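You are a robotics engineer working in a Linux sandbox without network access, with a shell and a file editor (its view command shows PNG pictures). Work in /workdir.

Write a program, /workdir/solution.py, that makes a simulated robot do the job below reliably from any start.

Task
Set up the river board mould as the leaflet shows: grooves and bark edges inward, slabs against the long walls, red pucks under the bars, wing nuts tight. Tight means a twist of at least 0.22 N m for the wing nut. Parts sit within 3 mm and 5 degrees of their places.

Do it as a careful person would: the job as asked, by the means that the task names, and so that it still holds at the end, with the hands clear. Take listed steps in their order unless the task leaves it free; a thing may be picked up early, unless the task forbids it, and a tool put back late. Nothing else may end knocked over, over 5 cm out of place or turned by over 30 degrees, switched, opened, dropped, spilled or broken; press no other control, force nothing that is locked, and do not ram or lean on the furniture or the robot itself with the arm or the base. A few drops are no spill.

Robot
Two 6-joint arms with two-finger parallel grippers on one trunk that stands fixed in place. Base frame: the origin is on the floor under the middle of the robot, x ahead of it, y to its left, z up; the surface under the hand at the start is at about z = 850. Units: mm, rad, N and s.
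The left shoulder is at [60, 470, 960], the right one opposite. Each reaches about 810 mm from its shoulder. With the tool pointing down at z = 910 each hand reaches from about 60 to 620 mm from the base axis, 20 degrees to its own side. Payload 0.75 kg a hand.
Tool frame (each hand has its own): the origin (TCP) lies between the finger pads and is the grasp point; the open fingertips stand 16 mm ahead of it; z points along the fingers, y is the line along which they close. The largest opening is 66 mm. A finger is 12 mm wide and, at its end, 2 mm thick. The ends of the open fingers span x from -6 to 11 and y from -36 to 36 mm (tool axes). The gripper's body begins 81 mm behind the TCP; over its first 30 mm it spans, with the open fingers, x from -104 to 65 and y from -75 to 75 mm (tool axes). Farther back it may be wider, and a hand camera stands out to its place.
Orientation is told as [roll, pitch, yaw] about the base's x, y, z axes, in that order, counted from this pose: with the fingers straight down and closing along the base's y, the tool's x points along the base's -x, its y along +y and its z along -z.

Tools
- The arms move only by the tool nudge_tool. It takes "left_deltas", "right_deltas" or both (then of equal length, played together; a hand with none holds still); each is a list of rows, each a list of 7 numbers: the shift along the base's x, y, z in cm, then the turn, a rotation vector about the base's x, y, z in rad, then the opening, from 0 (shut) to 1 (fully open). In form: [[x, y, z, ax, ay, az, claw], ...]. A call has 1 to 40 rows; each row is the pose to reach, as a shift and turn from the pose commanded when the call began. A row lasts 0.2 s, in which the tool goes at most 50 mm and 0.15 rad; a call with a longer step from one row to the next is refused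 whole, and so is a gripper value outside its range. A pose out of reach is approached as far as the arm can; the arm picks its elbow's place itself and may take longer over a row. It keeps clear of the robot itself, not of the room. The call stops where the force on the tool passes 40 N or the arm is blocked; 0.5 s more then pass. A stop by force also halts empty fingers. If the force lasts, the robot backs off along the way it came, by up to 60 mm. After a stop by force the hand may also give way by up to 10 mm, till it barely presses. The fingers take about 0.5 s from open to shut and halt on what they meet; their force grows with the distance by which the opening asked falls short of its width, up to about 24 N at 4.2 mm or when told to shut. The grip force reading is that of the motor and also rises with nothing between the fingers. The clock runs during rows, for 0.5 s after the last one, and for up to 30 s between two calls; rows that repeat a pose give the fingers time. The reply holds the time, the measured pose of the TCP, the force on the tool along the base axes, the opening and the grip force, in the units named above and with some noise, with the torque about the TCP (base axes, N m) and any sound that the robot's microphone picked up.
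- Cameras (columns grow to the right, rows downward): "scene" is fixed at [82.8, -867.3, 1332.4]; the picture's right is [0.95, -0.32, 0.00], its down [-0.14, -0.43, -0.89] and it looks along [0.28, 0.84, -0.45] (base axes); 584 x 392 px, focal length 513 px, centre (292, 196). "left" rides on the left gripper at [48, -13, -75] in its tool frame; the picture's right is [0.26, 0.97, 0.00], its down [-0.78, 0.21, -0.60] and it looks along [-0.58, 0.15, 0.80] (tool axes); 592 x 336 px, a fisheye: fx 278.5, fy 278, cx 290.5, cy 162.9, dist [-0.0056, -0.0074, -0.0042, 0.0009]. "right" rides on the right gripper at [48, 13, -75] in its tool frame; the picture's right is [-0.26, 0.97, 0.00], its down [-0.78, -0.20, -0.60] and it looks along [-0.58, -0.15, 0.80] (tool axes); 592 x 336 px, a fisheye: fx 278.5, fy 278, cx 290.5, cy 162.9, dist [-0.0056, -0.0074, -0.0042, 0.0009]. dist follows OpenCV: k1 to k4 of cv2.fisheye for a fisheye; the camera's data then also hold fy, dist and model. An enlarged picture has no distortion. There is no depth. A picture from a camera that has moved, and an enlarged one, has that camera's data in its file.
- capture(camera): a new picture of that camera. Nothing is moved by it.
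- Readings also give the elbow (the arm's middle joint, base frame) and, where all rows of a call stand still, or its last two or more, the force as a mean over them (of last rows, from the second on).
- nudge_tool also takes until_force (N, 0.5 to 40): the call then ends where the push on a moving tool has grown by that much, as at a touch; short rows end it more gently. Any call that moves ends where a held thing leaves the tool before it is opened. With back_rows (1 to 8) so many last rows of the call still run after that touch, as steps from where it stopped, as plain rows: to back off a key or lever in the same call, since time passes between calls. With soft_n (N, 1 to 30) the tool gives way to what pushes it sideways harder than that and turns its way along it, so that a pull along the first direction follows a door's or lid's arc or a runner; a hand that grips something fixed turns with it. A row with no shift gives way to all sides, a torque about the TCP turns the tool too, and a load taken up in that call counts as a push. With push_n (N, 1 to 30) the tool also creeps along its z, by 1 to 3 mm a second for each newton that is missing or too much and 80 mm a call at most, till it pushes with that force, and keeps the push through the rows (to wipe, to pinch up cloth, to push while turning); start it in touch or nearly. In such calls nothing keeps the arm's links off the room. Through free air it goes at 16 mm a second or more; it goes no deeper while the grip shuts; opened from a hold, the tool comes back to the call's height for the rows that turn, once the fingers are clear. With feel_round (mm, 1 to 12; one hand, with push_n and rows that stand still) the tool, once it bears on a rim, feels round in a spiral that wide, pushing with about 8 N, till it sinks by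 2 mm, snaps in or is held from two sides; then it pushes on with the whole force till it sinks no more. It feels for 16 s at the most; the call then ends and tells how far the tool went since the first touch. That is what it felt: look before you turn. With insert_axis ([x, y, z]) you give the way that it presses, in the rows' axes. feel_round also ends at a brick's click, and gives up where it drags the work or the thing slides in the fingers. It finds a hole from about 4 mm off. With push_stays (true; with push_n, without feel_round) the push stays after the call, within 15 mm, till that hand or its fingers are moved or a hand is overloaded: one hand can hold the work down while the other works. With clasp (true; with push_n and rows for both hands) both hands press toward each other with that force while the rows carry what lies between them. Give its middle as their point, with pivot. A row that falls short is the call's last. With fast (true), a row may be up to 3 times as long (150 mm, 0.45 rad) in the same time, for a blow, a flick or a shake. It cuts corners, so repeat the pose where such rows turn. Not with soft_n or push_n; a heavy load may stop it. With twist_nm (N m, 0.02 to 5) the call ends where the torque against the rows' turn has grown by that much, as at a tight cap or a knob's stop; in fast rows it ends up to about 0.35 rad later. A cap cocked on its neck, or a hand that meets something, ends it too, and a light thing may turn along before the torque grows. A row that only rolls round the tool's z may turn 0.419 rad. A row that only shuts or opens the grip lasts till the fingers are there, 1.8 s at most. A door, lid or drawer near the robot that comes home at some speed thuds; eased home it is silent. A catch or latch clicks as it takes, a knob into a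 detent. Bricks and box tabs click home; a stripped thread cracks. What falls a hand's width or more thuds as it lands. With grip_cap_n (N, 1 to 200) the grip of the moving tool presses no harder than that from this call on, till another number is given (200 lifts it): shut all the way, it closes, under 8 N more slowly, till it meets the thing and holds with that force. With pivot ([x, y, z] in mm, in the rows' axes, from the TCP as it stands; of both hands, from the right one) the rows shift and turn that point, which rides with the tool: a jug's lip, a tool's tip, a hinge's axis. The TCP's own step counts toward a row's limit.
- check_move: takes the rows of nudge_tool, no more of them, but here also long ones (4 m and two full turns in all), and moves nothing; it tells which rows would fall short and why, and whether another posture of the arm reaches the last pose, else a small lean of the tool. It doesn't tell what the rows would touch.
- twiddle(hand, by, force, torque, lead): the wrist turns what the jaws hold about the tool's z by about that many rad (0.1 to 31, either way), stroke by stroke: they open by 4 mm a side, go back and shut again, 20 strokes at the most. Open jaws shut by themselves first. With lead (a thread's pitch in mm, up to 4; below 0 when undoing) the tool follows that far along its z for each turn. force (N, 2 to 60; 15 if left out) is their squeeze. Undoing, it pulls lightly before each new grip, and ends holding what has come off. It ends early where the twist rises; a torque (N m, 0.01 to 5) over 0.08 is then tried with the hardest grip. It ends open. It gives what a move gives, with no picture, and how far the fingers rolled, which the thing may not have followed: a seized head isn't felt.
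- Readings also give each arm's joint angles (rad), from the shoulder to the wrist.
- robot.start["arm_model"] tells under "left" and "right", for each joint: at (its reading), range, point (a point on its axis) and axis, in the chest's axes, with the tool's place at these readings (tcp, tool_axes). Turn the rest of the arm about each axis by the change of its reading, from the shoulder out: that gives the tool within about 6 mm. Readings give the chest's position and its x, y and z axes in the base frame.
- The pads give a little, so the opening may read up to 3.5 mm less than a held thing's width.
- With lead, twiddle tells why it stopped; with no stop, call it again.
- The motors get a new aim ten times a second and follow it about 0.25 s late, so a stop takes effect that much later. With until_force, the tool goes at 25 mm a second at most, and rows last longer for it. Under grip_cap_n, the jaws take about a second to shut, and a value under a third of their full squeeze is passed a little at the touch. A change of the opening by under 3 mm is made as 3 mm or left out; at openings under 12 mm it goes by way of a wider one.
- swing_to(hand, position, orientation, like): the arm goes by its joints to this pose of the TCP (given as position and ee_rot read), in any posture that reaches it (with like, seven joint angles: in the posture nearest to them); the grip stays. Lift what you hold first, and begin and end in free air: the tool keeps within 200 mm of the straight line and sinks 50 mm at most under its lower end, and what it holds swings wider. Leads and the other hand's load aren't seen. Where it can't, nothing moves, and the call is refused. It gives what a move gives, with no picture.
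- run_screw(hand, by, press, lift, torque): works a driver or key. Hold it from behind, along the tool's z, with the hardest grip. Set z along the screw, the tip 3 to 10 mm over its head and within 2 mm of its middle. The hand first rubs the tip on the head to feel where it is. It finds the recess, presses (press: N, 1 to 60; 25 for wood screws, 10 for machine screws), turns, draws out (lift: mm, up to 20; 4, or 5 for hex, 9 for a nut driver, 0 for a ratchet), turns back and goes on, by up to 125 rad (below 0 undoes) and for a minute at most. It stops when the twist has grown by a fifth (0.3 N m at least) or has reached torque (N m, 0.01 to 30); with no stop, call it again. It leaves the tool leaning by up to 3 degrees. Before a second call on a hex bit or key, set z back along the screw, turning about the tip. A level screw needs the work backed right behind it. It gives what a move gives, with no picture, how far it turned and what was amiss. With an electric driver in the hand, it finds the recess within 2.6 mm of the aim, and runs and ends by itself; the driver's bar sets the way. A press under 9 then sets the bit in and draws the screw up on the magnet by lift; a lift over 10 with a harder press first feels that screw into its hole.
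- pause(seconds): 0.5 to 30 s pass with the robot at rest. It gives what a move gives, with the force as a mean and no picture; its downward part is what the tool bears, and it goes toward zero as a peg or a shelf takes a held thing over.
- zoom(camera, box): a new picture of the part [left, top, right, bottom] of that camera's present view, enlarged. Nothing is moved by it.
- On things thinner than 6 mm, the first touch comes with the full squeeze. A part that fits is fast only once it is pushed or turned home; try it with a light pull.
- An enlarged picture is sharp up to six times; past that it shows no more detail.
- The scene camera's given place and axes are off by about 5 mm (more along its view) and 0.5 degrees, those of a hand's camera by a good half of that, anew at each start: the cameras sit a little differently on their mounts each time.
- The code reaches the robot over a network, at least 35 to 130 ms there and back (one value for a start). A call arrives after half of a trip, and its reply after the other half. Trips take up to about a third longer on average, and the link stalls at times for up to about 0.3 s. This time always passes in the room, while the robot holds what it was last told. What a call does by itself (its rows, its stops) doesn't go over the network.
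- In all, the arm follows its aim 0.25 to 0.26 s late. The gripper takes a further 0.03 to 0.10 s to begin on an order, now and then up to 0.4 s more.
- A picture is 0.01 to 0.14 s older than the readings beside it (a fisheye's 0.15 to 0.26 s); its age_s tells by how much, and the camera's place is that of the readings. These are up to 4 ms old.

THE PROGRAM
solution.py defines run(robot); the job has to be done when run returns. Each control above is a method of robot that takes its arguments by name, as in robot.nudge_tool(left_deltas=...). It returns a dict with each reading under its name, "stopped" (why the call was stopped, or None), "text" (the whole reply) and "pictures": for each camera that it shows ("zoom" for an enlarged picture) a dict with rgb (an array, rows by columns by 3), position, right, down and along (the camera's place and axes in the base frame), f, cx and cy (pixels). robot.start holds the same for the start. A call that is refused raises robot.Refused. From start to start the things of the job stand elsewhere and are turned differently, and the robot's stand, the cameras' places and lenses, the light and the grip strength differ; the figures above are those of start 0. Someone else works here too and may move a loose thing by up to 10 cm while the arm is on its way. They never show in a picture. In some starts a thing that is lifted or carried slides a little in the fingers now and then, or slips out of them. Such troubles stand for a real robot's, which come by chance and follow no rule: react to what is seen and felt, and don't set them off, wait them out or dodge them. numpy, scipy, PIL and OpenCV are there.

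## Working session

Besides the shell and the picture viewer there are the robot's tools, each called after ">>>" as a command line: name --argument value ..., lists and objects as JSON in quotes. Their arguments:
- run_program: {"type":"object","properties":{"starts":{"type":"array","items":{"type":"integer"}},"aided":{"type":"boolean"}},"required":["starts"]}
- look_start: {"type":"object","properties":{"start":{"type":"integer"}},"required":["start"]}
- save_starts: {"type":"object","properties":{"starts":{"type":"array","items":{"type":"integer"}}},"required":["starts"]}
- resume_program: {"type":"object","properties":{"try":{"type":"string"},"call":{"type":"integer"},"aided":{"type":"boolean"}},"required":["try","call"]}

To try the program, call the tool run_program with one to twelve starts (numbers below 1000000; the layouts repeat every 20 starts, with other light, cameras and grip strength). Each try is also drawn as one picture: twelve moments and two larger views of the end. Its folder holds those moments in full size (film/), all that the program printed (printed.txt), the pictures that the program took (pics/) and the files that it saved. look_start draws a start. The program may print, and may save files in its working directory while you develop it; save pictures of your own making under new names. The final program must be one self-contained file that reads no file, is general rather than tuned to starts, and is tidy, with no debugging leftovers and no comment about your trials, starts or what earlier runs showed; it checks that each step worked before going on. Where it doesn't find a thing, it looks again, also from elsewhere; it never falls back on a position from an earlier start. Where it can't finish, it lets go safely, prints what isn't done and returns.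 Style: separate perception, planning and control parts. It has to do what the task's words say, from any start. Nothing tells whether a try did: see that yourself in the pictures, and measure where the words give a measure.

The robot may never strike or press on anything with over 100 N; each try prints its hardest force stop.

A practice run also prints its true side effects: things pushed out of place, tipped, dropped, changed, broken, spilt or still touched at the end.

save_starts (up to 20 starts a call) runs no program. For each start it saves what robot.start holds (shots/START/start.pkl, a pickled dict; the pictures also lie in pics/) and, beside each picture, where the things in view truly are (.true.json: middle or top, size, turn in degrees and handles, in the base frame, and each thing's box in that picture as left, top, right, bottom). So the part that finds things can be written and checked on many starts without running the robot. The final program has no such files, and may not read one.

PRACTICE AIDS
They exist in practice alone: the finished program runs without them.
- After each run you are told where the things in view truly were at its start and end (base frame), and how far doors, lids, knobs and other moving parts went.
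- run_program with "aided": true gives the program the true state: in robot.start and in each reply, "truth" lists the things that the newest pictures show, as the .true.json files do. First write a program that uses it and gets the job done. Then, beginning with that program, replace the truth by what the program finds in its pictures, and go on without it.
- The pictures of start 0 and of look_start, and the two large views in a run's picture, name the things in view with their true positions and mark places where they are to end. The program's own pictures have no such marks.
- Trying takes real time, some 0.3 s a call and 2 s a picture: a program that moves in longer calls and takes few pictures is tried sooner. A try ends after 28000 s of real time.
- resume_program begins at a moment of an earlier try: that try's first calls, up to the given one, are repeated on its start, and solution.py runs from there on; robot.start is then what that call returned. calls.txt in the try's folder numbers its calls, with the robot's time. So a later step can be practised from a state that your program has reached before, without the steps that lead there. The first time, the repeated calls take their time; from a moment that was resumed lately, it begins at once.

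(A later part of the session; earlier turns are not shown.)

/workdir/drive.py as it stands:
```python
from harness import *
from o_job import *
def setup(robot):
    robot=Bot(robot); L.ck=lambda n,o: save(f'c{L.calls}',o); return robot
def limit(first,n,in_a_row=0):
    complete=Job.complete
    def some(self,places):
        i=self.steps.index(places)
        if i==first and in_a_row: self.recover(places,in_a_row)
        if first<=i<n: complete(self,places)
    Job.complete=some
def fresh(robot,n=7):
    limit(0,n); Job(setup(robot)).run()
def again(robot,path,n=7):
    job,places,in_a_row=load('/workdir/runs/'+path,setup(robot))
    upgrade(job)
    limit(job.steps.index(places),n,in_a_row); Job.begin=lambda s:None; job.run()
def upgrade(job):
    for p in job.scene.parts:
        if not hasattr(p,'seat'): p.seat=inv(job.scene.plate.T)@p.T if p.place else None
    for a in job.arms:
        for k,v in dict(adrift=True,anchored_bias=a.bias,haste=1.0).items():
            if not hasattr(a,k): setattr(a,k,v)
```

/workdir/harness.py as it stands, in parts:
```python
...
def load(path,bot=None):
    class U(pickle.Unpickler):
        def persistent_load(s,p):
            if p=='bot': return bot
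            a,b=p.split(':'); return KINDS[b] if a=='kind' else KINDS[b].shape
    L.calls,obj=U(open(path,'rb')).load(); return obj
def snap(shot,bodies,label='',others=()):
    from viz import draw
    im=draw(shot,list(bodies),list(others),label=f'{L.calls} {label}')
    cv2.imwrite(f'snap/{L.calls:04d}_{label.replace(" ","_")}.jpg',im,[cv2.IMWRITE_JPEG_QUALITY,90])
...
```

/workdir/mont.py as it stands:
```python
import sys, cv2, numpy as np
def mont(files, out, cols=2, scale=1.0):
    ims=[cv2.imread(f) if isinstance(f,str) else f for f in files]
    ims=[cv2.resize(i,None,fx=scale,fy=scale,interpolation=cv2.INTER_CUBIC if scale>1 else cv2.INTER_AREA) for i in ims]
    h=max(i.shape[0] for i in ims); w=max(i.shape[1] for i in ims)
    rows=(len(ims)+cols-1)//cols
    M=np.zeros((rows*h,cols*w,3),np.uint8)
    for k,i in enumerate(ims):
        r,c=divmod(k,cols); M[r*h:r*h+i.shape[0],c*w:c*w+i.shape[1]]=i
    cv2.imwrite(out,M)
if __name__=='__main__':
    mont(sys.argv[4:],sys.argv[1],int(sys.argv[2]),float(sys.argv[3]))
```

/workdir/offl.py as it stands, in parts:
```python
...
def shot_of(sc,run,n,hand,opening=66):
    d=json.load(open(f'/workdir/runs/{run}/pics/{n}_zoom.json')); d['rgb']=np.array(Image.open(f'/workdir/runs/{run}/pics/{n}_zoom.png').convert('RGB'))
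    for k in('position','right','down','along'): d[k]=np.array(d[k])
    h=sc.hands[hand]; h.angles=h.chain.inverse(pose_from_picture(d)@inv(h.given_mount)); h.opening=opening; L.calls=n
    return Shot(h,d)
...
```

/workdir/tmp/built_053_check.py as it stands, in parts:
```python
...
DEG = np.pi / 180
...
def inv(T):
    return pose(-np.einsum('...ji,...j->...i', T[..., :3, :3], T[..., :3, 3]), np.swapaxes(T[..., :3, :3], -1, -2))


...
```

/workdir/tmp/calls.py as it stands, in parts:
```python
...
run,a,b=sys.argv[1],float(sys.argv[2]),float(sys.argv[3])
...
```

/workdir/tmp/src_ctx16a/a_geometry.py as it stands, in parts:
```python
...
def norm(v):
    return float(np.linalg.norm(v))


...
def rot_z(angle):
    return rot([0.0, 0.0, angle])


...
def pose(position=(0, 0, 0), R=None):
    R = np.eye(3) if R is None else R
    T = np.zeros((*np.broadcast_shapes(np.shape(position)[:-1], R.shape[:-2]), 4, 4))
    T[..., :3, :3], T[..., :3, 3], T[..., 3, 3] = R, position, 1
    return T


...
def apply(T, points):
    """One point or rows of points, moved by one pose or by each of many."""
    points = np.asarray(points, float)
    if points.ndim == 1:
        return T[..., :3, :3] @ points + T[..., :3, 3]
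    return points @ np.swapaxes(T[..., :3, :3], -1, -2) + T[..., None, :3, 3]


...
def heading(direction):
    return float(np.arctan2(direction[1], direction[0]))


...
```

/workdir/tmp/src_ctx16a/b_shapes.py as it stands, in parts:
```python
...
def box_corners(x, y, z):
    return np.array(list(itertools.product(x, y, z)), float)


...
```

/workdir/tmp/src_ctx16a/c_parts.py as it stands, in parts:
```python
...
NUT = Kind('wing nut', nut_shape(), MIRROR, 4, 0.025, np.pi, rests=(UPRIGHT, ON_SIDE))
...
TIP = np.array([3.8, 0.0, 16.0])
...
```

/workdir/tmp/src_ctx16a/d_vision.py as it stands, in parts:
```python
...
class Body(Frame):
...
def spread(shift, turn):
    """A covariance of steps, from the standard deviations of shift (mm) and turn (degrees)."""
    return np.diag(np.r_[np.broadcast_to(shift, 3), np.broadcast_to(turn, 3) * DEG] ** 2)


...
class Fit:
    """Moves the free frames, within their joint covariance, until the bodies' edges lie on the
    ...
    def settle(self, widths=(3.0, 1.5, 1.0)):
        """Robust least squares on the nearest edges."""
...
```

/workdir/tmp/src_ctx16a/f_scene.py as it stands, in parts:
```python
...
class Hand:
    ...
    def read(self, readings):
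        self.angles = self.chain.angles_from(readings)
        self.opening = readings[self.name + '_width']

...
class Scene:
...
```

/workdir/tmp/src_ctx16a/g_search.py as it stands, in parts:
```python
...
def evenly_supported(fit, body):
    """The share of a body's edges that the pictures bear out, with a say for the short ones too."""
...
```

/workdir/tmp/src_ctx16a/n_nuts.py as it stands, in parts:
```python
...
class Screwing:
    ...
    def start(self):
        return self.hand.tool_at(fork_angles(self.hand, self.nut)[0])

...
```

View /workdir/runs/056_start142/film.png

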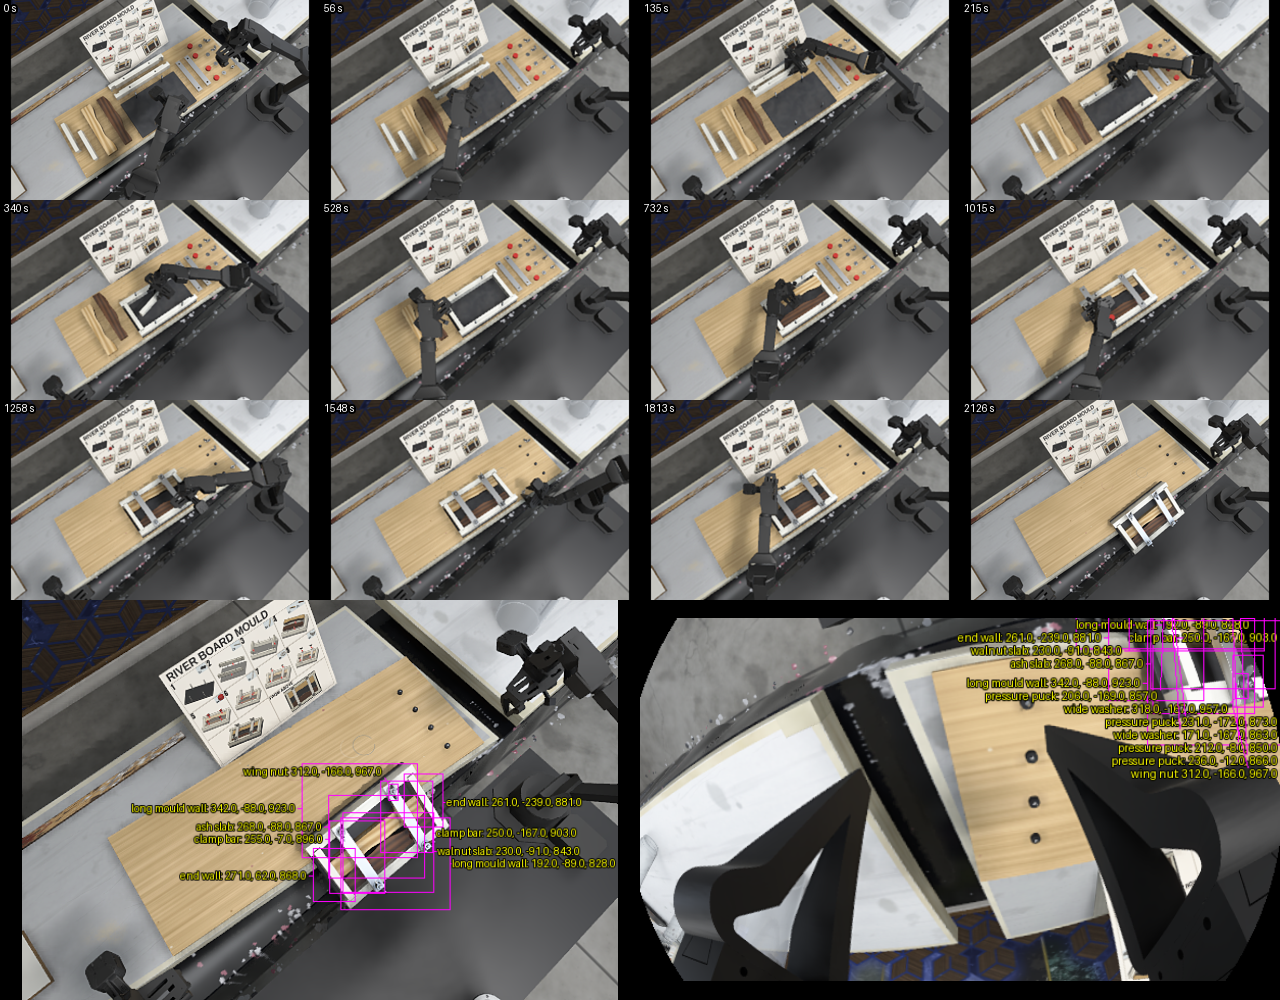

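```bash
cd /workdir; ls runs/056_start142 runs/056_start142/film; cat tmp/calls.py; tail -150 runs/056_start142/calls.txt | cut -c1-150
```

```text
runs/056_start142:
calls.txt
film
film.png
pics
printed.txt
solution.py

runs/056_start142/film:
00_0s.png
01_56s.png
02_135s.png
03_215s.png
04_340s.png
05_528s.png
06_732s.png
07_1015s.png
08_1258s.png
09_1548s.png
10_1813s.png
11_2126s.png
import glob,os,json,sys,numpy as np
run,a,b=sys.argv[1],float(sys.argv[2]),float(sys.argv[3])
calls=[l.split() for l in open(f'runs/{run}/calls.txt')]
p=iter(sorted(glob.glob(f'runs/{run}/pics/*zoom.json'),key=lambda f:int(os.path.basename(f).split('_')[0])))
k=0;out=[]
for c in calls:
    if c[3]=='zoom':
        f=next(p); d=json.load(open(f)); P=np.array(d['position']).round().astype(int)
        if a<float(c[1])<b: out.append(f"{k}n {float(c[1]):.0f}s #{os.path.basename(f)[:-10]}{'W' if d['f']<300 else ''}({P[0]},{P[1]},{P[2]})")
        k=0
    else: k+=1
print(' '.join(out))
989 1827.3 s nudge_tool
990 1830.4 s nudge_tool
991 1832.3 s nudge_tool
992 1835.2 s nudge_tool
993 1835.3 s zoom
994 1836.4 s swing_to
995 1839.0 s nudge_tool
996 1839.1 s zoom
997 1841.1 s nudge_tool
998 1842.3 s nudge_tool
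999 1843.5 s nudge_tool
1000 1845.9 s nudge_tool
1001 1849.5 s nudge_tool
1002 1849.6 s zoom
1003 1853.1 s nudge_tool
1004 1856.7 s nudge_tool
1005 1856.8 s zoom
1006 1858.4 s nudge_tool
1007 1859.7 s nudge_tool
1008 1862.9 s nudge_tool
1009 1866.5 s nudge_tool
1010 1866.6 s zoom
1011 1868.0 s nudge_tool
1012 1871.2 s nudge_tool
1013 1874.8 s nudge_tool
1014 1874.8 s zoom
1015 1878.4 s nudge_tool
1016 1882.0 s nudge_tool
1017 1882.1 s zoom
1018 1883.6 s nudge_tool
1019 1886.9 s nudge_tool
1020 1890.5 s nudge_tool
1021 1890.6 s zoom
1022 1892.2 s nudge_tool
1023 1895.4 s nudge_tool
1024 1899.0 s nudge_tool
1025 1899.1 s zoom
1026 1900.6 s nudge_tool
1027 1903.3 s nudge_tool
1028 1905.3 s nudge_tool
1029 1907.9 s nudge_tool
1030 1908.0 s zoom
1031 1909.1 s swing_to
1032 1912.2 s nudge_tool
1033 1912.3 s zoom
1034 1914.0 s nudge_tool
1035 1916.6 s nudge_tool
1036 1920.2 s nudge_tool
1037 1920.3 s zoom
1038 1922.3 s nudge_tool
1039 1923.5 s nudge_tool
1040 1926.8 s nudge_tool
1041 1930.4 s nudge_tool
1042 1930.5 s zoom
1043 1932.0 s nudge_tool
1044 1933.2 s nudge_tool
1045 1934.5 s nudge_tool
1046 1937.7 s nudge_tool
1047 1938.5 s nudge_tool
1048 1939.4 s nudge_tool
1049 1940.2 s nudge_tool
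1050 1941.0 s nudge_tool
1051 1941.8 s nudge_tool
1052 1942.6 s nudge_tool
1053 1943.4 s nudge_tool
1054 1944.2 s nudge_tool
1055 1945.0 s nudge_tool
1056 1945.8 s nudge_tool
1057 1946.6 s nudge_tool
1058 1947.4 s nudge_tool
1059 1948.2 s nudge_tool
1060 1949.0 s nudge_tool
1061 1951.0 s nudge_tool
1062 1953.6 s nudge_tool
1063 1953.7 s zoom
1064 1954.8 s swing_to
1065 1957.4 s nudge_tool
1066 1957.5 s zoom
1067 1959.2 s nudge_tool
1068 1960.5 s nudge_tool
1069 1964.0 s nudge_tool
1070 1967.7 s nudge_tool
1071 1967.8 s zoom
1072 1973.6 s nudge_tool
1073 1977.2 s nudge_tool
1074 1977.3 s zoom
1075 1980.2 s nudge_tool
1076 1984.3 s nudge_tool
1077 1985.3 s nudge_tool
1078 1986.1 s nudge_tool
1079 1986.9 s nudge_tool
1080 1987.7 s nudge_tool
1081 1988.5 s nudge_tool
1082 1989.3 s nudge_tool
1083 1990.1 s nudge_tool
1084 1991.0 s nudge_tool
1085 1991.8 s nudge_tool
1086 1992.6 s nudge_tool
1087 1993.4 s nudge_tool
1088 1994.2 s nudge_tool
1089 1995.0 s nudge_tool
1090 1995.8 s nudge_tool
1091 1997.8 s nudge_tool
1092 2000.5 s nudge_tool
1093 2000.7 s zoom
1094 2003.0 s nudge_tool
1095 2004.9 s nudge_tool
1096 2005.7 s swing_to
1097 2009.6 s nudge_tool
1098 2010.6 s nudge_tool
1099 2012.5 s nudge_tool
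1100 2013.4 s swing_to
1101 2016.4 s nudge_tool
1102 2017.4 s nudge_tool
1103 2019.2 s nudge_tool
1104 2020.1 s swing_to
1105 2022.2 s nudge_tool
1106 2023.2 s nudge_tool
1107 2025.0 s nudge_tool
1108 2025.8 s swing_to
1109 2028.2 s nudge_tool
1110 2029.1 s nudge_tool
1111 2031.0 s nudge_tool
1112 2031.8 s swing_to
1113 2034.1 s nudge_tool
1114 2035.1 s nudge_tool
1115 2036.9 s nudge_tool
1116 2037.8 s swing_to
1117 2040.4 s nudge_tool
1118 2040.5 s zoom
1119 2049.3 s nudge_tool
1120 2049.4 s zoom
1121 2061.0 s nudge_tool
1122 2062.6 s nudge_tool
1123 2066.4 s nudge_tool
1124 2066.5 s zoom
1125 2073.9 s nudge_tool
1126 2074.0 s zoom
1127 2082.4 s nudge_tool
1128 2082.5 s zoom
1129 2090.6 s nudge_tool
1130 2090.7 s zoom
1131 2094.9 s nudge_tool
1132 2096.3 s nudge_tool
1133 2100.9 s nudge_tool
1134 2107.6 s nudge_tool
1135 2107.7 s zoom
1136 2116.5 s nudge_tool
1137 2116.6 s zoom
1138 2125.8 s nudge_tool
```

```bash
cd /workdir; python3 tmp/calls.py 056_start142 1790 2130; python3 - <<'E'
import glob,os,json,subprocess
run='056_start142'
calls=[l.split() for l in open(f'runs/{run}/calls.txt')]
p=sorted(glob.glob(f'runs/{run}/pics/*zoom.png'),key=lambda f:int(os.path.basename(f).split('_')[0]))
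z=[c for c in calls if c[3]=='zoom']
sel=[f for f,c in zip(p,z) if 1895<float(c[1])<2070]
print(sel)
subprocess.run(['python3','mont.py','tmp/a.png','4','0.5',*sel])
E
```

```text
7n 1792s #1032(519,28,1055) 5n 1799s #1038(518,28,1086) 2n 1813s #1042(474,27,1058) 5n 1824s #1048(487,16,1059) 5n 1835s #1054(444,79,1074) 2n 1839s #1057(451,71,1042) 5n 1850s #1063(488,15,1047) 2n 1857s #1066(486,16,1050) 4n 1867s #1071(486,15,1051) 3n 1875s #1075(487,16,1048) 2n 1882s #1078(487,15,1049) 3n 1891s #1082(487,16,1049) 3n 1899s #1086(486,15,1050) 4n 1908s #1091(445,60,1062) 2n 1912s #1095(450,61,1031) 3n 1920s #1099(489,15,1040) 4n 1930s #1104(488,15,1051) 20n 1954s #1125(450,90,1060) 2n 1958s #1128(455,81,1031) 4n 1968s #1133(488,15,1043) 2n 1977s #1136(485,16,1052) 18n 2001s #1155(463,106,1039) 24n 2040s #1181W(273,14,1131) 1n 2049s #1183W(360,-24,1168) 3n 2066s #1187W(201,-83,1160) 1n 2074s #1189W(201,-102,1168) 1n 2082s #1191W(244,-77,1175) 1n 2091s #1193W(171,-30,1159) 4n 2108s #1198W(139,131,1154) 1n 2117s #1201W(187,145,1172)
['runs/056_start142/pics/1086_zoom.png', 'runs/056_start142/pics/1091_zoom.png', 'runs/056_start142/pics/1095_zoom.png', 'runs/056_start142/pics/1099_zoom.png', 'runs/056_start142/pics/1104_zoom.png', 'runs/056_start142/pics/1125_zoom.png', 'runs/056_start142/pics/1128_zoom.png', 'runs/056_start142/pics/1133_zoom.png', 'runs/056_start142/pics/1136_zoom.png', 'runs/056_start142/pics/1155_zoom.png', 'runs/056_start142/pics/1181_zoom.png', 'runs/056_start142/pics/1183_zoom.png', 'runs/056_start142/pics/1187_zoom.png']
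```

View /workdir/tmp/a.png

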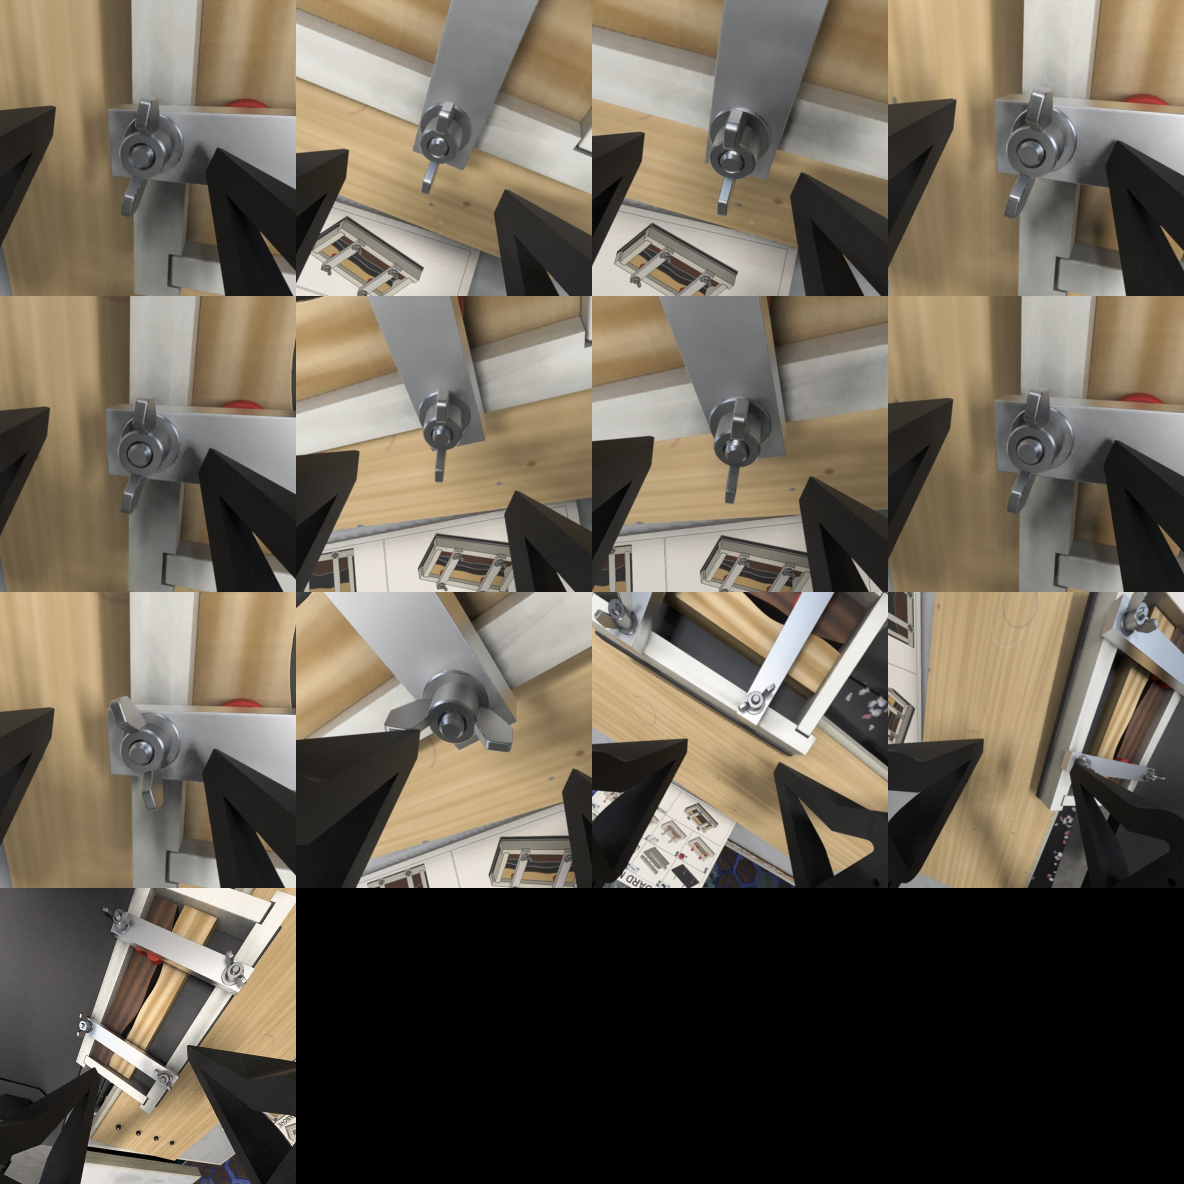

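```bash
cd /workdir; P=runs/056_start142/pics; python3 mont.py tmp/a.png 2 1.1 $P/1125_zoom.png $P/1133_zoom.png $P/1136_zoom.png $P/1155_zoom.png; for n in 1104 1125 1128 1133 1136 1155 1181; do python3 -c "
import json,numpy as np;d=json.load(open('$P/${n}_zoom.json'));print($n,{k:(np.round(v,2).tolist() if not isinstance(v,str) else v) for k,v in d.items() if k in('position','along','right','f')})"; done; ls $P | tail -30; cat runs/056_start142/printed.txt
```

```text
1104 {'position': [487.6, 15.1, 1051.2], 'right': [-0.94, 0.15, -0.31], 'along': [0.35, 0.39, -0.85], 'f': 630.0}
1125 {'position': [450.2, 89.6, 1059.8], 'right': [0.46, 0.88, -0.08], 'along': [0.72, -0.42, -0.56], 'f': 615.6}
1128 {'position': [455.3, 81.2, 1031.4], 'right': [0.41, 0.91, -0.1], 'along': [0.73, -0.39, -0.55], 'f': 615.3}
1133 {'position': [487.7, 15.0, 1042.7], 'right': [-0.95, 0.13, -0.3], 'along': [0.32, 0.4, -0.86], 'f': 637.1}
1136 {'position': [485.0, 16.2, 1052.3], 'right': [-0.93, 0.16, -0.32], 'along': [0.35, 0.39, -0.85], 'f': 627.1}
1155 {'position': [463.3, 105.6, 1038.6], 'right': [0.6, 0.8, 0.01], 'along': [0.65, -0.48, -0.59], 'f': 601.8}
1181 {'position': [272.7, 14.3, 1131.0], 'right': [-0.33, 0.88, -0.34], 'along': [0.71, -0.0, -0.7], 'f': 288.5}
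945_zoom.json
945_zoom.png
948_zoom.json
948_zoom.png
952_zoom.json
952_zoom.png
955_zoom.json
955_zoom.png
958_zoom.json
958_zoom.png
962_zoom.json
962_zoom.png
965_zoom.json
965_zoom.png
968_zoom.json
968_zoom.png
971_zoom.json
971_zoom.png
974_zoom.json
974_zoom.png
977_zoom.json
977_zoom.png
980_zoom.json
980_zoom.png
989_zoom.json
989_zoom.png
993_zoom.json
993_zoom.png
999_zoom.json
999_zoom.png
Setback in step 3: found no way in
Setback in step 4: lost sight of the walnut slab
Setback in step 8: lost sight of the wing nut
Setback in step 8: stopped in row 17 (left hand): the force on the tool passed its limit at 40 N (the readings are from after the stop); the commanded pose is now the measured one
Setback in step 8: stopped in row 12 (left hand): the arm was blocked (hand on something outside); the commanded pose is now the measured one
Setback in step 8: stopped in row 8 (left hand): the arm was blocked (hand on something outside); the commanded pose is now the measured one
Setback in step 8: stopped in row 9 (left hand): the arm was blocked (hand on something outside); the commanded pose is now the measured one
Setback in step 8: stopped in row 8 (left hand): the arm was blocked (hand on something outside); the commanded pose is now the measured one
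Stopped: the mould was not found again
Not done: wing nut not tight.
```

View /workdir/tmp/a.png

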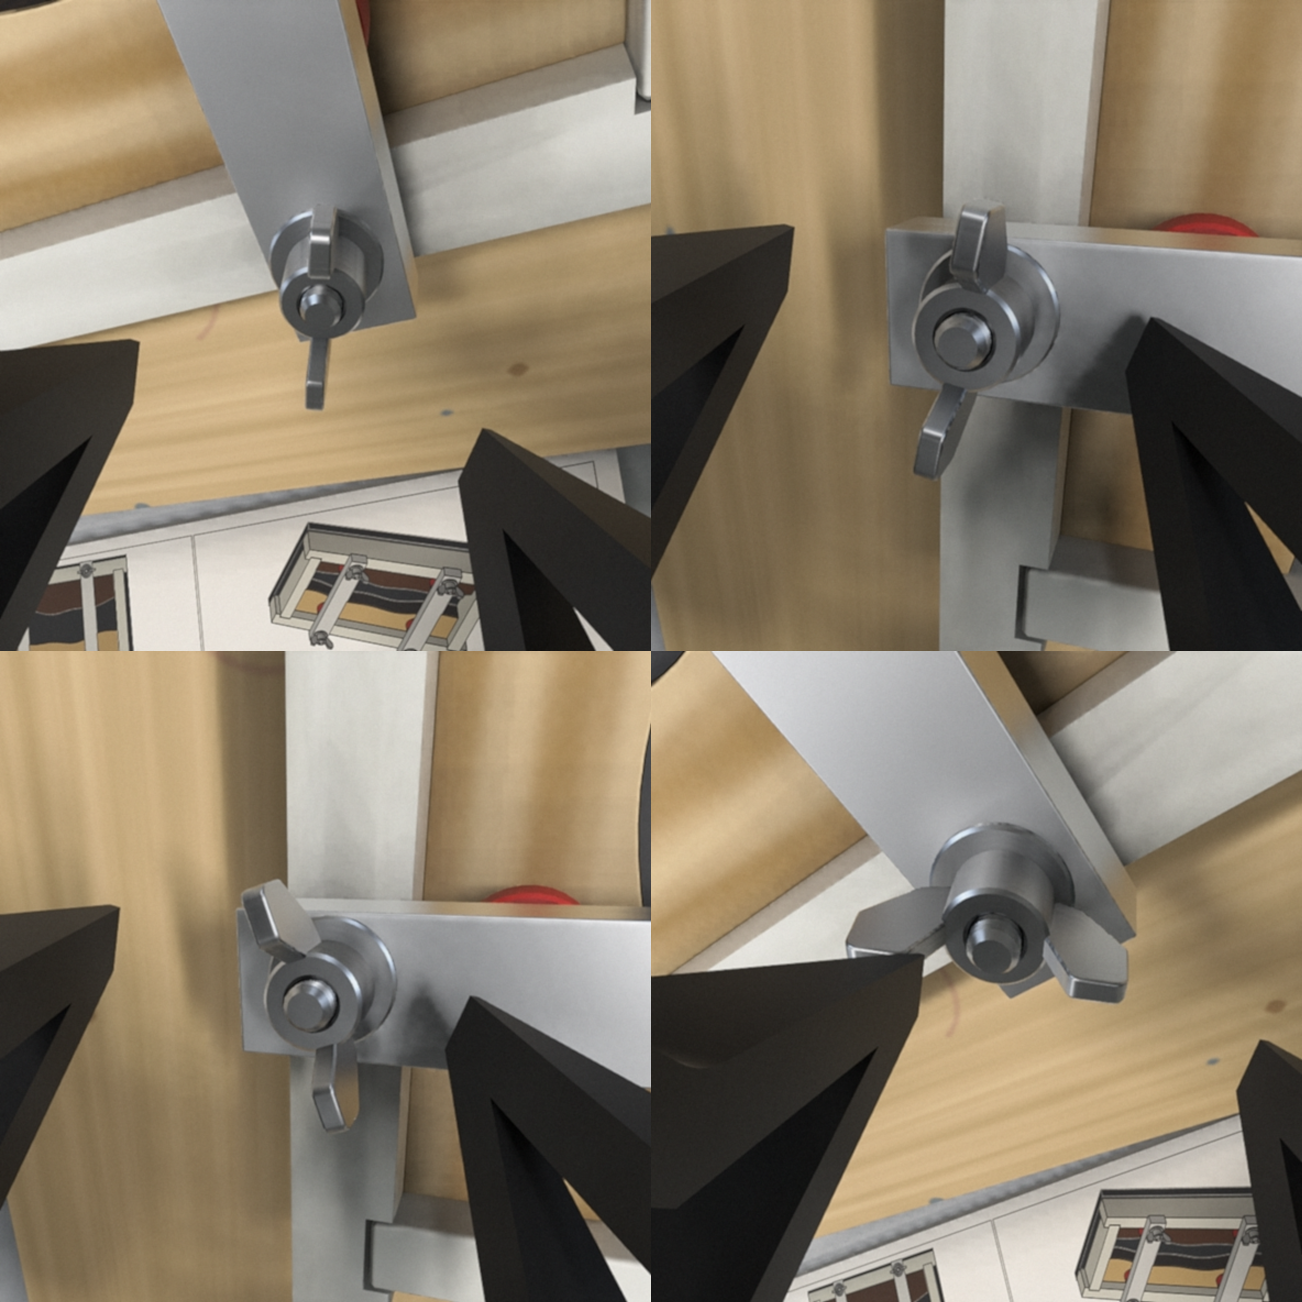

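>>> save_starts --starts '[142]'

```text
shots/142: start.pkl, pics/000_scene.true.json, pics/000_right.true.json, pics/000_left.true.json
```

```bash
cd /workdir; cat offl.py; cat tmp/o124.py; ls tmp/*.py | head -80; cat src/e_arm.py
```

```text
"""Offline scenes from the pictures of runs that have no log."""
import sys,json; sys.path.insert(0,'/workdir')
from drive import *
from PIL import Image
class Dummy:
    def __init__(s,hand): s.hand=hand; s.chain=hand.chain; s.parked=False
def scene_of(start,T,upto,yaw=-95.9,at=(378,25.5)):
    sc=Scene(pickle.load(open(f'/workdir/shots/{start}/start.pkl','rb')))
    sc.plate=sc.add(Part(BASE_PLATE,T),spread([2,2,0.3],[0.1,0.1,1])); sc.board_on_plate=inv(T)@pose((*at,879),rot_z(yaw*DEG))
    steps=leaflet()
    for p in list(itertools.chain(*steps))[:upto]:
        part=sc.add(Part(p.kind,T@p.T),spread(1,1)); sc.fix(part,sc.plate,p,T@p.T,WAYS[p.kind].play)
    os.makedirs('/workdir/tmp/w/snap',exist_ok=True); os.chdir('/workdir/tmp/w'); L.out=sys.stdout; L.snap=snap; L.t0=time.time()
    return sc,Worker(sc,[Dummy(h) for h in sc.hands]),steps
def shot_of(sc,run,n,hand,opening=66):
    d=json.load(open(f'/workdir/runs/{run}/pics/{n}_zoom.json')); d['rgb']=np.array(Image.open(f'/workdir/runs/{run}/pics/{n}_zoom.png').convert('RGB'))
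    for k in('position','right','down','along'): d[k]=np.array(d[k])
    h=sc.hands[hand]; h.angles=h.chain.inverse(pose_from_picture(d)@inv(h.given_mount)); h.opening=opening; L.calls=n
    return Shot(h,d)
def calibrate(w,shots,rounds=2):
    sc=w.scene
    for r in range(rounds):
        for s in shots:
            s.hand.angles=s.angles
            if r==0: sc.accept(sc.fit(s,[],fingers=True,wide=True),False)
            for k in range(2-r):
                f=sc.fit(s,fingers=True,wide=True); sc.accept(f,r>0)
            if r: print(np.round(f.support(),2),end=' ')
    print(sc.plate.at,heading(sc.plate.T[:3,0])/DEG)
import sys; sys.path.insert(0,'/workdir')
from offl import *
sc,w,steps=scene_of(124,pose((377,26,879),rot_z(-96*DEG)),12)
T=sc.plate.T
for p in steps[5]:
    if norm((T@p.T)[:2,3]-[473,96])>20:
        part=sc.add(Part(p.kind,T@p.T),spread(1,1)); sc.fix(part,sc.plate,p,T@p.T,0.4)
    else: vacant=[p]
shots=[shot_of(sc,'053_start124',n,1) for n in (632,634,636,638,640,642,644,647)]
calibrate(w,shots[:2])
F=Finder(w); region=apply(sc.board, box_corners((-720, 560), (-112, 260), (0,)))
print(F.levels(WASHER,region))
shots=[s.refresh() for s in shots]
save('/workdir/tmp/s124',(F,shots,vacant))
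res=F.where_it_shows(WASHER,region,shots)
print([(round(s,2),b.at.round()) for s,b in sorted(res,key=lambda r:-r[0])[:4]])
print(tried(WASHER,pose((317,-56,935)),shots,sc.parts,1))
tmp/b1.py
tmp/b2.py
tmp/b3.py
tmp/b4.py
tmp/b5.py
tmp/b6.py
tmp/built.py
tmp/built_044.py
tmp/built_053.py
tmp/built_053_check.py
tmp/built_056.py
tmp/c1.py
tmp/calls.py
tmp/chk.py
tmp/chk2.py
tmp/cmp.py
tmp/ds.py
tmp/ds2.py
tmp/e1.py
tmp/e16.py
tmp/e16b.py
tmp/e2.py
tmp/e3.py
tmp/ew62.py
tmp/ewsurvey.py
tmp/f1.py
tmp/f2.py
tmp/f3.py
tmp/fallback_039.py
tmp/g1.py
tmp/g2.py
tmp/g3.py
tmp/harv.py
tmp/m1.py
tmp/m_old.py
tmp/n1.py
tmp/n2.py
tmp/o049.py
tmp/o049b.py
tmp/o049c.py
tmp/o051.py
tmp/o051b.py
tmp/o1.py
tmp/o112.py
tmp/o118.py
tmp/o124.py
tmp/o2.py
tmp/off.py
tmp/p1.py
tmp/p2.py
tmp/pegpos.py
tmp/pegs.py
tmp/pegstat.py
tmp/pl68.py
tmp/platemove.py
tmp/re1.py
tmp/reobs.py
tmp/resurvey.py
tmp/s1.py
tmp/s2.py
tmp/s3.py
tmp/s4.py
tmp/s5.py
tmp/s6.py
tmp/smoke16.py
tmp/st1.py
tmp/stub.py
tmp/t.py
tmp/t1.py
tmp/t2.py
tmp/t3.py
tmp/t4.py
tmp/t41.py
tmp/t41b.py
tmp/t41c.py
tmp/t5.py
tmp/t56.py
tmp/t6.py
tmp/t7.py
tmp/t8.py
from d_vision import *
# ======================================================================================
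# Arm kinematics. Joint angles are told in one convention for both arms: waist, shoulder
# and elbow (positive pitches down), forearm roll, wrist pitch, wrist roll.
# ======================================================================================

JOINTS = [0, 1, 3, 4, 5, 6]
JOINT_AXES = [2, 1, 1, 0, 1, 0]
FLANGE = rot(-EY * np.pi / 2) @ TOOL_DOWN
LEAST_BEND = 0.27


def axis_turns(axis, angles):
    """Rotation matrices about x, y or z (axis 0, 1 or 2) for an array of angles."""
    R = np.zeros((*np.shape(angles), 3, 3))
    i, j = (axis + 1) % 3, (axis + 2) % 3
    R[..., axis, axis] = 1
    R[..., i, i] = R[..., j, j] = np.cos(angles)
    R[..., j, i] = np.sin(angles)
    R[..., i, j] = -R[..., j, i]
    return R


def pose_from_readings(readings, hand):
    return pose(readings[hand + '_position'],
                Rotation.from_euler('xyz', readings[hand + '_ee_rot']).as_matrix() @ TOOL_DOWN)


def pose_from_picture(picture):
    axes = np.c_[picture['right'], picture['down'], picture['along']]
    return pose(picture['position'], Rotation.from_matrix(axes).as_matrix())


class Chain:
    """An arm as its readings tell it: two links and a spherical wrist."""

    def __init__(self, start, hand):
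        model, self.hand = start['arm_model'][hand], hand
        chest = pose(start['chest position'], np.array(start['chest axes']).T)
        points = apply(chest, np.array(model['point'])[JOINTS])
        tool = chest @ pose(model['tcp'], Rotation.from_matrix(np.array(model['tool_axes']).T).as_matrix())
        self.shoulder = points[1]
        self.lengths = [0, norm(points[2] - points[1]), norm(points[4] - points[2]), 0, 0, norm(tool[:3, 3] - points[4])]
        self.home, self.read_home = self.inverse(tool), np.array(model['at'])[JOINTS]
        axes = np.array(model['axis'])[JOINTS] @ chest[:3, :3].T
        self.signs = np.sign((self.frames(self.home)[2] * axes).sum(1))
        self.limits = np.sort(self.converted(np.array(model['range'])[JOINTS].T), 0)
        self.limits[0, 2], self.limits[0, 4] = LEAST_BEND, 0.2

    def converted(self, read):
        return self.home + self.signs * (read - self.read_home)

    def frames(self, angles):
        """The tool's pose, and each joint's point and axis."""
        R, at, points, axes = np.eye(3), np.broadcast_to(self.shoulder, (*angles.shape[:-1], 3)), [], []
        for i, (axis, length) in enumerate(zip(JOINT_AXES, self.lengths)):
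            R = R @ axis_turns(axis, angles[..., i])
            points.append(at)
            axes.append(R[..., axis])
            at = at + R[..., 0] * length
        T = np.tile(np.eye(4), (*angles.shape[:-1], 1, 1))
        T[..., :3, :3], T[..., :3, 3] = R @ FLANGE, at
        return T, np.stack(points, -2), np.stack(axes, -2)

    def forward(self, angles):
        return self.frames(angles)[0]

    def jacobian(self, angles):
        T, points, axes = self.frames(angles)
        return np.c_[np.cross(axes, T[:3, 3] - points), axes].T

    def wrist(self, T):
        """The wrist's place relative to the shoulder."""
        return T[..., :3, 3] - self.lengths[5] * T[..., :3, 2] - self.shoulder

    def inverse(self, T):
        """Joint angles for tool poses. Out of reach the elbow's bend is negative."""
        upper, fore = self.lengths[1:3]
        wrist = self.wrist(T)
        cosine = ((wrist ** 2).sum(-1) - upper ** 2 - fore ** 2) / (2 * upper * fore)
        bend = np.arccos(np.clip(cosine, -1, 1))
        waist = np.arctan2(wrist[..., 1], wrist[..., 0])
        shoulder = -np.arctan2(wrist[..., 2], np.hypot(wrist[..., 0], wrist[..., 1])) \
            - np.arctan2(fore * np.sin(bend), upper + fore * np.cos(bend))
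        R = np.swapaxes(axis_turns(2, waist) @ axis_turns(1, shoulder + bend), -1, -2) @ T[..., :3, :3] @ FLANGE.T
        return np.stack([waist, shoulder, np.where(cosine > 1, 1 - cosine, bend),
                         np.arctan2(R[..., 1, 0], -R[..., 2, 0]), np.arccos(np.clip(R[..., 0, 0], -1, 1)),
                         np.arctan2(R[..., 0, 1], R[..., 0, 2])], -1)

    def span(self, bend):
        """The wrist's distance from the shoulder at a bend of the elbow, as inverse tells it."""
        upper, fore = self.lengths[1:3]
        return np.sqrt(upper ** 2 + fore ** 2 + 2 * upper * fore * np.where(bend < 0, 1 - bend, np.cos(bend)))

    def angles_from(self, readings):
        """The joint angles that agree best with the joint readings and the tool's pose."""
        angles = self.converted(np.array(readings[self.hand + '_joint angles'])[JOINTS])
        weights = np.repeat([1 / 0.1, 1 / 0.001], 3)
        rates = self.jacobian(angles) * weights[:, None]
        misses = step_between(self.forward(angles), pose_from_readings(readings, self.hand)) * weights
        return angles + np.linalg.solve(rates.T @ rates + np.eye(6) / 0.0007 ** 2, rates.T @ misses)
```

```bash
cd /workdir; cat > tmp/o142.py <<'E'
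import sys; sys.path.insert(0,'/workdir')
from offl import *
sc=Scene(pickle.load(open('/workdir/shots/142/start.pkl','rb')))
os.makedirs('/workdir/tmp/w/snap',exist_ok=True); os.chdir('/workdir/tmp/w'); L.out=open(os.devnull,'w'); L.snap=snap; L.t0=time.time()
h=sc.hands[0]; print(h.name)
R='056_start142'
# hand-picked pixels (hub top centre, hub top radius in px, wing tips) are not needed: fit the nut alone
for n in (1086,1091,1095,1099,1104,1125,1128,1133,1136,1155):
    s=shot_of(sc,R,n,0,53); best=None
    tool=h.tool
    for yaw in range(0,180,15):
      for d in (0,) if n!=1155 else (0,):
        guesses=[pose((523,52,938),rot_z(yaw*DEG))] if n!=1155 else [pose(np.array((523,52,938))+k,rot_z(yaw*DEG)) for k in box_corners((-6,0,6),(-6,0,6),(0,10,20))]
        for T in guesses:
            b=Body('nut',NUT.shape,T); f=Fit([s],[b],[b],spread(5,[2,2,10]),[]).settle((10,5,2,1.5))
            sup=evenly_supported(f,f.twins.get(b,b))
            if best is None or sup>best[0]: best=(sup,f.twins.get(b,b).T.copy())
    T=best[1]; loc=inv(tool)@T
    print(n,round(best[0],2),'angles',h.angles.round(2),'tip',apply(tool,TIP).round(1),'nut',T[:3,3].round(1),'yaw',round(heading(T[:3,0])/DEG%180),'| wingtop in tool',apply(loc,[(20.3,0,20.4),(-20.3,0,20.4)]).round(1).tolist())
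    snap(s,[Body('nut',NUT.shape,T)]+s.screens,'o142')
E
python3 tmp/o142.py; cat > tmp/verify.py <<'E'
import sys,re,numpy as np
# paste-free check: reads the 'truly, at the end' lines from a file
for blk in open(sys.argv[1]).read().strip().split('\n'):
    st,rest=blk.split('|',1)
    items=[(m[1].strip(),np.array([float(m[2]),float(m[3]),float(m[4])]),float(m[5])) for m in re.finditer(r'([a-z ]+) middle \[(\S+), (\S+), (\S+)\], turned (\S+)',rest)]
    W=[i for i in items if i[0]=='long mould wall']; W.sort(key=lambda i:i[1][0])
    c=(W[0][1]+W[1][1])/2; y=W[1][1]-W[0][1]; y[2]=0; y/=np.linalg.norm(y); x=np.array([y[1],-y[0],0]); yaw=np.degrees(np.arctan2(x[1],x[0]))
    want={'long mould wall':(0,87.5,20),'end wall':(150,0,20),'clamp bar':(80,0,48),'pressure puck':(80,53.5,32),'wide washer':(80,87.5,57),'walnut slab':(0,47.7,12),'ash slab':(0,47.3,12),'wing nut':(80,87.5,68)}
    worst={}
    for n,p,t in items:
        l=np.array([(p-c)@x,(p-c)@y,p[2]-879]); e=np.linalg.norm(np.abs(l)-want[n]); worst[n.split()[-1]+n[0]]=max(worst.get(n.split()[-1]+n[0],0),e)
    print(st,{k:round(v,1) for k,v in worst.items()},'walls',[round((w[2]-yaw+90)%360-90) for w in W])
E
```

```text
leftTraceback (most recent call last):
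  File "/workdir/tmp/o142.py", line 16, in <module>
    sup=evenly_supported(f,f.twins.get(b,b))
                           ^^^^^^^
AttributeError: 'Fit' object has no attribute 'twins'
```

```bash
cd /workdir; sed -i 's/f.twins.get(b,b)/b/g' tmp/o142.py; python3 tmp/o142.py; grep -n "def tried" -A12 src/g_search.py
```

```text
left
1086 0.2 angles [-0.75 -0.59  0.49  0.02  1.3  -1.87] tip [520.6  39.  956.7] nut [523.9  51.  936. ] yaw 73 | wingtop in tool [[-28.4, 5.0, 11.5], [11.4, -0.7, 17.1]]
1091 0.18 angles [-0.75 -0.58  0.37  0.02  1.44 -0.62] tip [513.4  49.  986.6] nut [522.4  51.5 937. ] yaw 45 | wingtop in tool [[-8.5, 25.3, 46.0], [15.9, -7.1, 44.7]]
1095 0.18 angles [-0.75 -0.56  0.43  0.02  1.35 -0.51] tip [518.7  43.7 957.7] nut [522.3  50.3 936.8] yaw 162 | wingtop in tool [[21.2, 8.2, 9.6], [-17.3, 6.5, 22.5]]
1099 0.16 angles [-0.75 -0.58  0.52  0.02  1.29 -1.91] tip [520.3  41.  945.7] nut [523.2  52.6 938.1] yaw 86 | wingtop in tool [[-25.6, 3.7, -1.9], [12.1, -8.8, 6.3]]
1104 0.17 angles [-0.75 -0.59  0.49  0.02  1.3  -1.88] tip [521.8  39.4 958. ] nut [524.3  52.8 938.9] yaw 88 | wingtop in tool [[-27.6, 9.9, 8.0], [9.3, -4.6, 16.8]]
1125 0.23 angles [-0.75 -0.59  0.37  0.02  1.44 -0.03] tip [514.1  51.  989.9] nut [521.9  50.3 937.7] yaw 149 | wingtop in tool [[27.5, 0.9, 41.2], [-10.1, 8.0, 55.0]]
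1128 0.18 angles [-0.75 -0.56  0.42  0.02  1.36 -0.09] tip [520.7  45.  961.7] nut [521.9  50.2 938. ] yaw 143 | wingtop in tool [[26.1, 4.5, 11.2], [-12.0, 5.3, 25.3]]
1133 0.16 angles [-0.75 -0.59  0.51  0.02  1.29 -1.9 ] tip [519.7  40.3 949. ] nut [524.   50.8 936.3] yaw 76 | wingtop in tool [[-26.7, 0.8, 4.5], [13.0, -5.5, 10.6]]
1136 0.18 angles [-0.75 -0.6   0.51  0.02  1.29 -1.87] tip [519.7  40.2 959.2] nut [522.3  51.4 938.9] yaw 75 | wingtop in tool [[-27.1, 5.5, 10.9], [12.5, -1.1, 17.2]]
1155 0.16 angles [-0.74 -0.56  0.39  0.04  1.45  0.17] tip [521.6  64.1 965.6] nut [523.2  57.4 937.9] yaw 17 | wingtop in tool [[-7.2, 15.1, 28.2], [6.6, -22.3, 20.7]]
153:def tried(kind, T, shots, others, tilt):
154-    """A guess of a part's pose, settled on the shots that see it best, and how well they bear it out.
155-    A guess that is mostly hidden counts for little."""
156-    body = Body(kind.name, kind.shape, T)
157-    centre = apply(T, kind.shape.centre)
158-    covariance = lever(centre, body.at) @ spread([2.5, 2.5, 0.7 + min(tilt, 4) / 2], [tilt, tilt, 150 / kind.shape.radius + 1]) \
159-        @ lever(centre, body.at).T
160-    fit = Fit(best_shots(shots, centre, 4), [body], [body], covariance, others, 3.5 if kind is NUT else 5.0).hunt(300).settle()
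161-    if tilt < 1:
162-        body.T = pose([*body.at[:2], T[2, 3]], rot_z(heading(body.T[:3, 0])))
163-    return evenly_supported(fit, body) * min(fit.support()[1] / (0.7 * kind.shape.radius), 1), body
164-
165-
```

```bash
cd /workdir; for r in runs/040_* runs/043_* runs/055_*; do ./lg $r | awk -v r=$r '/ pull /{s=s" "$(NF)} / stroke /{ if(s!="") print substr(r,6), s, "|", $4,$5,$6,$7; s=""}'; done > tmp/pulls.txt; wc -l tmp/pulls.txt; awk 'NF>12' tmp/pulls.txt; echo; awk 'NF<=12' tmp/pulls.txt | head -40
```

```text
96 tmp/pulls.txt
040_start68  -0.03 -0.0 0.04 -0.01 0.06 0.1 0.08 0.12 0.13 0.12 0.09 0.13 0.11 0.08 | True False 1.6 0.94
040_start68  0.02 0.02 0.06 0.07 0.07 0.02 0.04 0.02 0.03 0.05 0.05 0.07 0.02 0.04 | True False 1.21 0.53
040_start68  0.01 0.22 0.19 0.39 0.37 0.47 0.49 0.4 0.55 | True True 2.39 0.0
040_start79  0.03 0.11 0.04 0.06 0.04 0.03 0.04 -0.01 0.01 0.02 0.03 0.03 0.02 0.04 | True False 1.84 0.94
043_start82  0.07 0.01 0.06 0.1 0.06 0.02 0.0 0.01 0.02 -0.01 0.01 0.02 0.04 | True False 4.14 1.09
043_start82  0.04 0.06 0.03 0.1 0.1 0.08 0.09 0.07 0.09 0.03 0.09 0.02 0.05 0.03 | True False 2.02 0.0
043_start99  0.23 0.3 0.05 0.07 0.19 0.53 0.57 | True True 1.48 -0.2

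040_start49  0.32 0.41 0.49 0.51 0.64 | True True 1.67 0.0
040_start49  0.36 0.4 0.51 0.52 0.62 | True True 1.16 0.06
040_start49  0.04 0.29 0.53 0.59 | True True 0.54 -0.17
040_start49  0.18 0.41 0.51 0.58 | True True 3.35 0.0
040_start53  0.16 0.46 0.55 0.66 | True True 2.17 0.0
040_start53  0.01 0.13 0.44 0.63 | True True 3.09 0.06
040_start53  0.31 0.45 0.52 0.6 | True True 1.46 -0.24
040_start53  0.34 0.47 0.48 0.6 | True True 3.2 0.0
040_start54  0.29 0.45 0.47 0.56 | True True 2.12 0.0
040_start54  0.28 0.35 0.43 0.55 | True True 3.33 0.18
040_start54  0.01 0.33 0.51 0.67 | True True 0.48 -0.14
040_start54  0.3 0.32 0.51 0.57 | True True 1.43 -0.3
040_start56  0.33 0.38 0.36 0.57 | True True 2.15 0.0
040_start56  0.32 0.42 0.49 0.57 | True True 3.36 0.26
040_start56  0.2 0.48 0.61 | True True 0.48 -0.18
040_start58  0.02 0.02 0.05 0.24 0.6 | True True 3.37 -0.07
040_start58  0.35 0.44 0.46 0.55 | True True 3.2 0.24
040_start58  0.38 0.44 0.51 0.61 | True True 0.99 0.0
040_start58  0.03 0.2 0.42 0.54 0.58 | True True 1.56 -0.19
040_start61  0.35 0.44 0.49 0.57 | True True 2.05 -0.01
040_start61  0.34 0.39 0.45 0.49 0.54 0.6 | True True 1.24 0.0
040_start61  0.03 0.13 0.52 0.6 | True True 1.89 -0.28
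040_start61  0.36 0.38 0.54 0.58 | True True 0.85 -0.24
040_start68  0.02 0.44 0.58 | True True 0.44 -0.12
040_start68  0.37 0.48 0.01 0.17 0.58 | True True 1.14 -0.48
040_start68  0.32 0.53 0.51 0.6 | True True 2.31 0.0
040_start70  0.28 0.43 0.51 0.6 | True True 1.14 0.0
040_start70  0.34 0.5 0.62 | True True 3.17 0.0
040_start70  0.34 0.44 0.5 0.64 | True True 0.9 -0.17
040_start70  0.26 0.43 0.45 0.6 | True True 2.52 0.03
040_start71  0.11 0.01 0.28 0.57 | True True 0.56 -0.07
040_start71  0.37 0.44 0.52 0.53 0.69 | True True 3.38 0.0
040_start71  0.01 0.16 0.39 0.48 0.5 0.58 | True True 3.6 0.0
040_start71  0.02 0.31 0.5 0.57 | True True 3.35 0.0
040_start79  0.32 0.45 0.51 0.57 | True True 2.88 0.0
040_start79  0.34 0.42 0.46 0.55 | True True 3.26 0.0
040_start79  0.34 0.42 0.51 0.58 | True True 2.25 -0.21
040_start79  0.4 0.48 0.55 0.76 | True True 2.56 0.07
043_start81  0.34 0.4 0.51 0.58 | True True 2.06 -0.14
043_start81  0.3 0.43 0.47 0.56 | True True 1.05 -0.13
```

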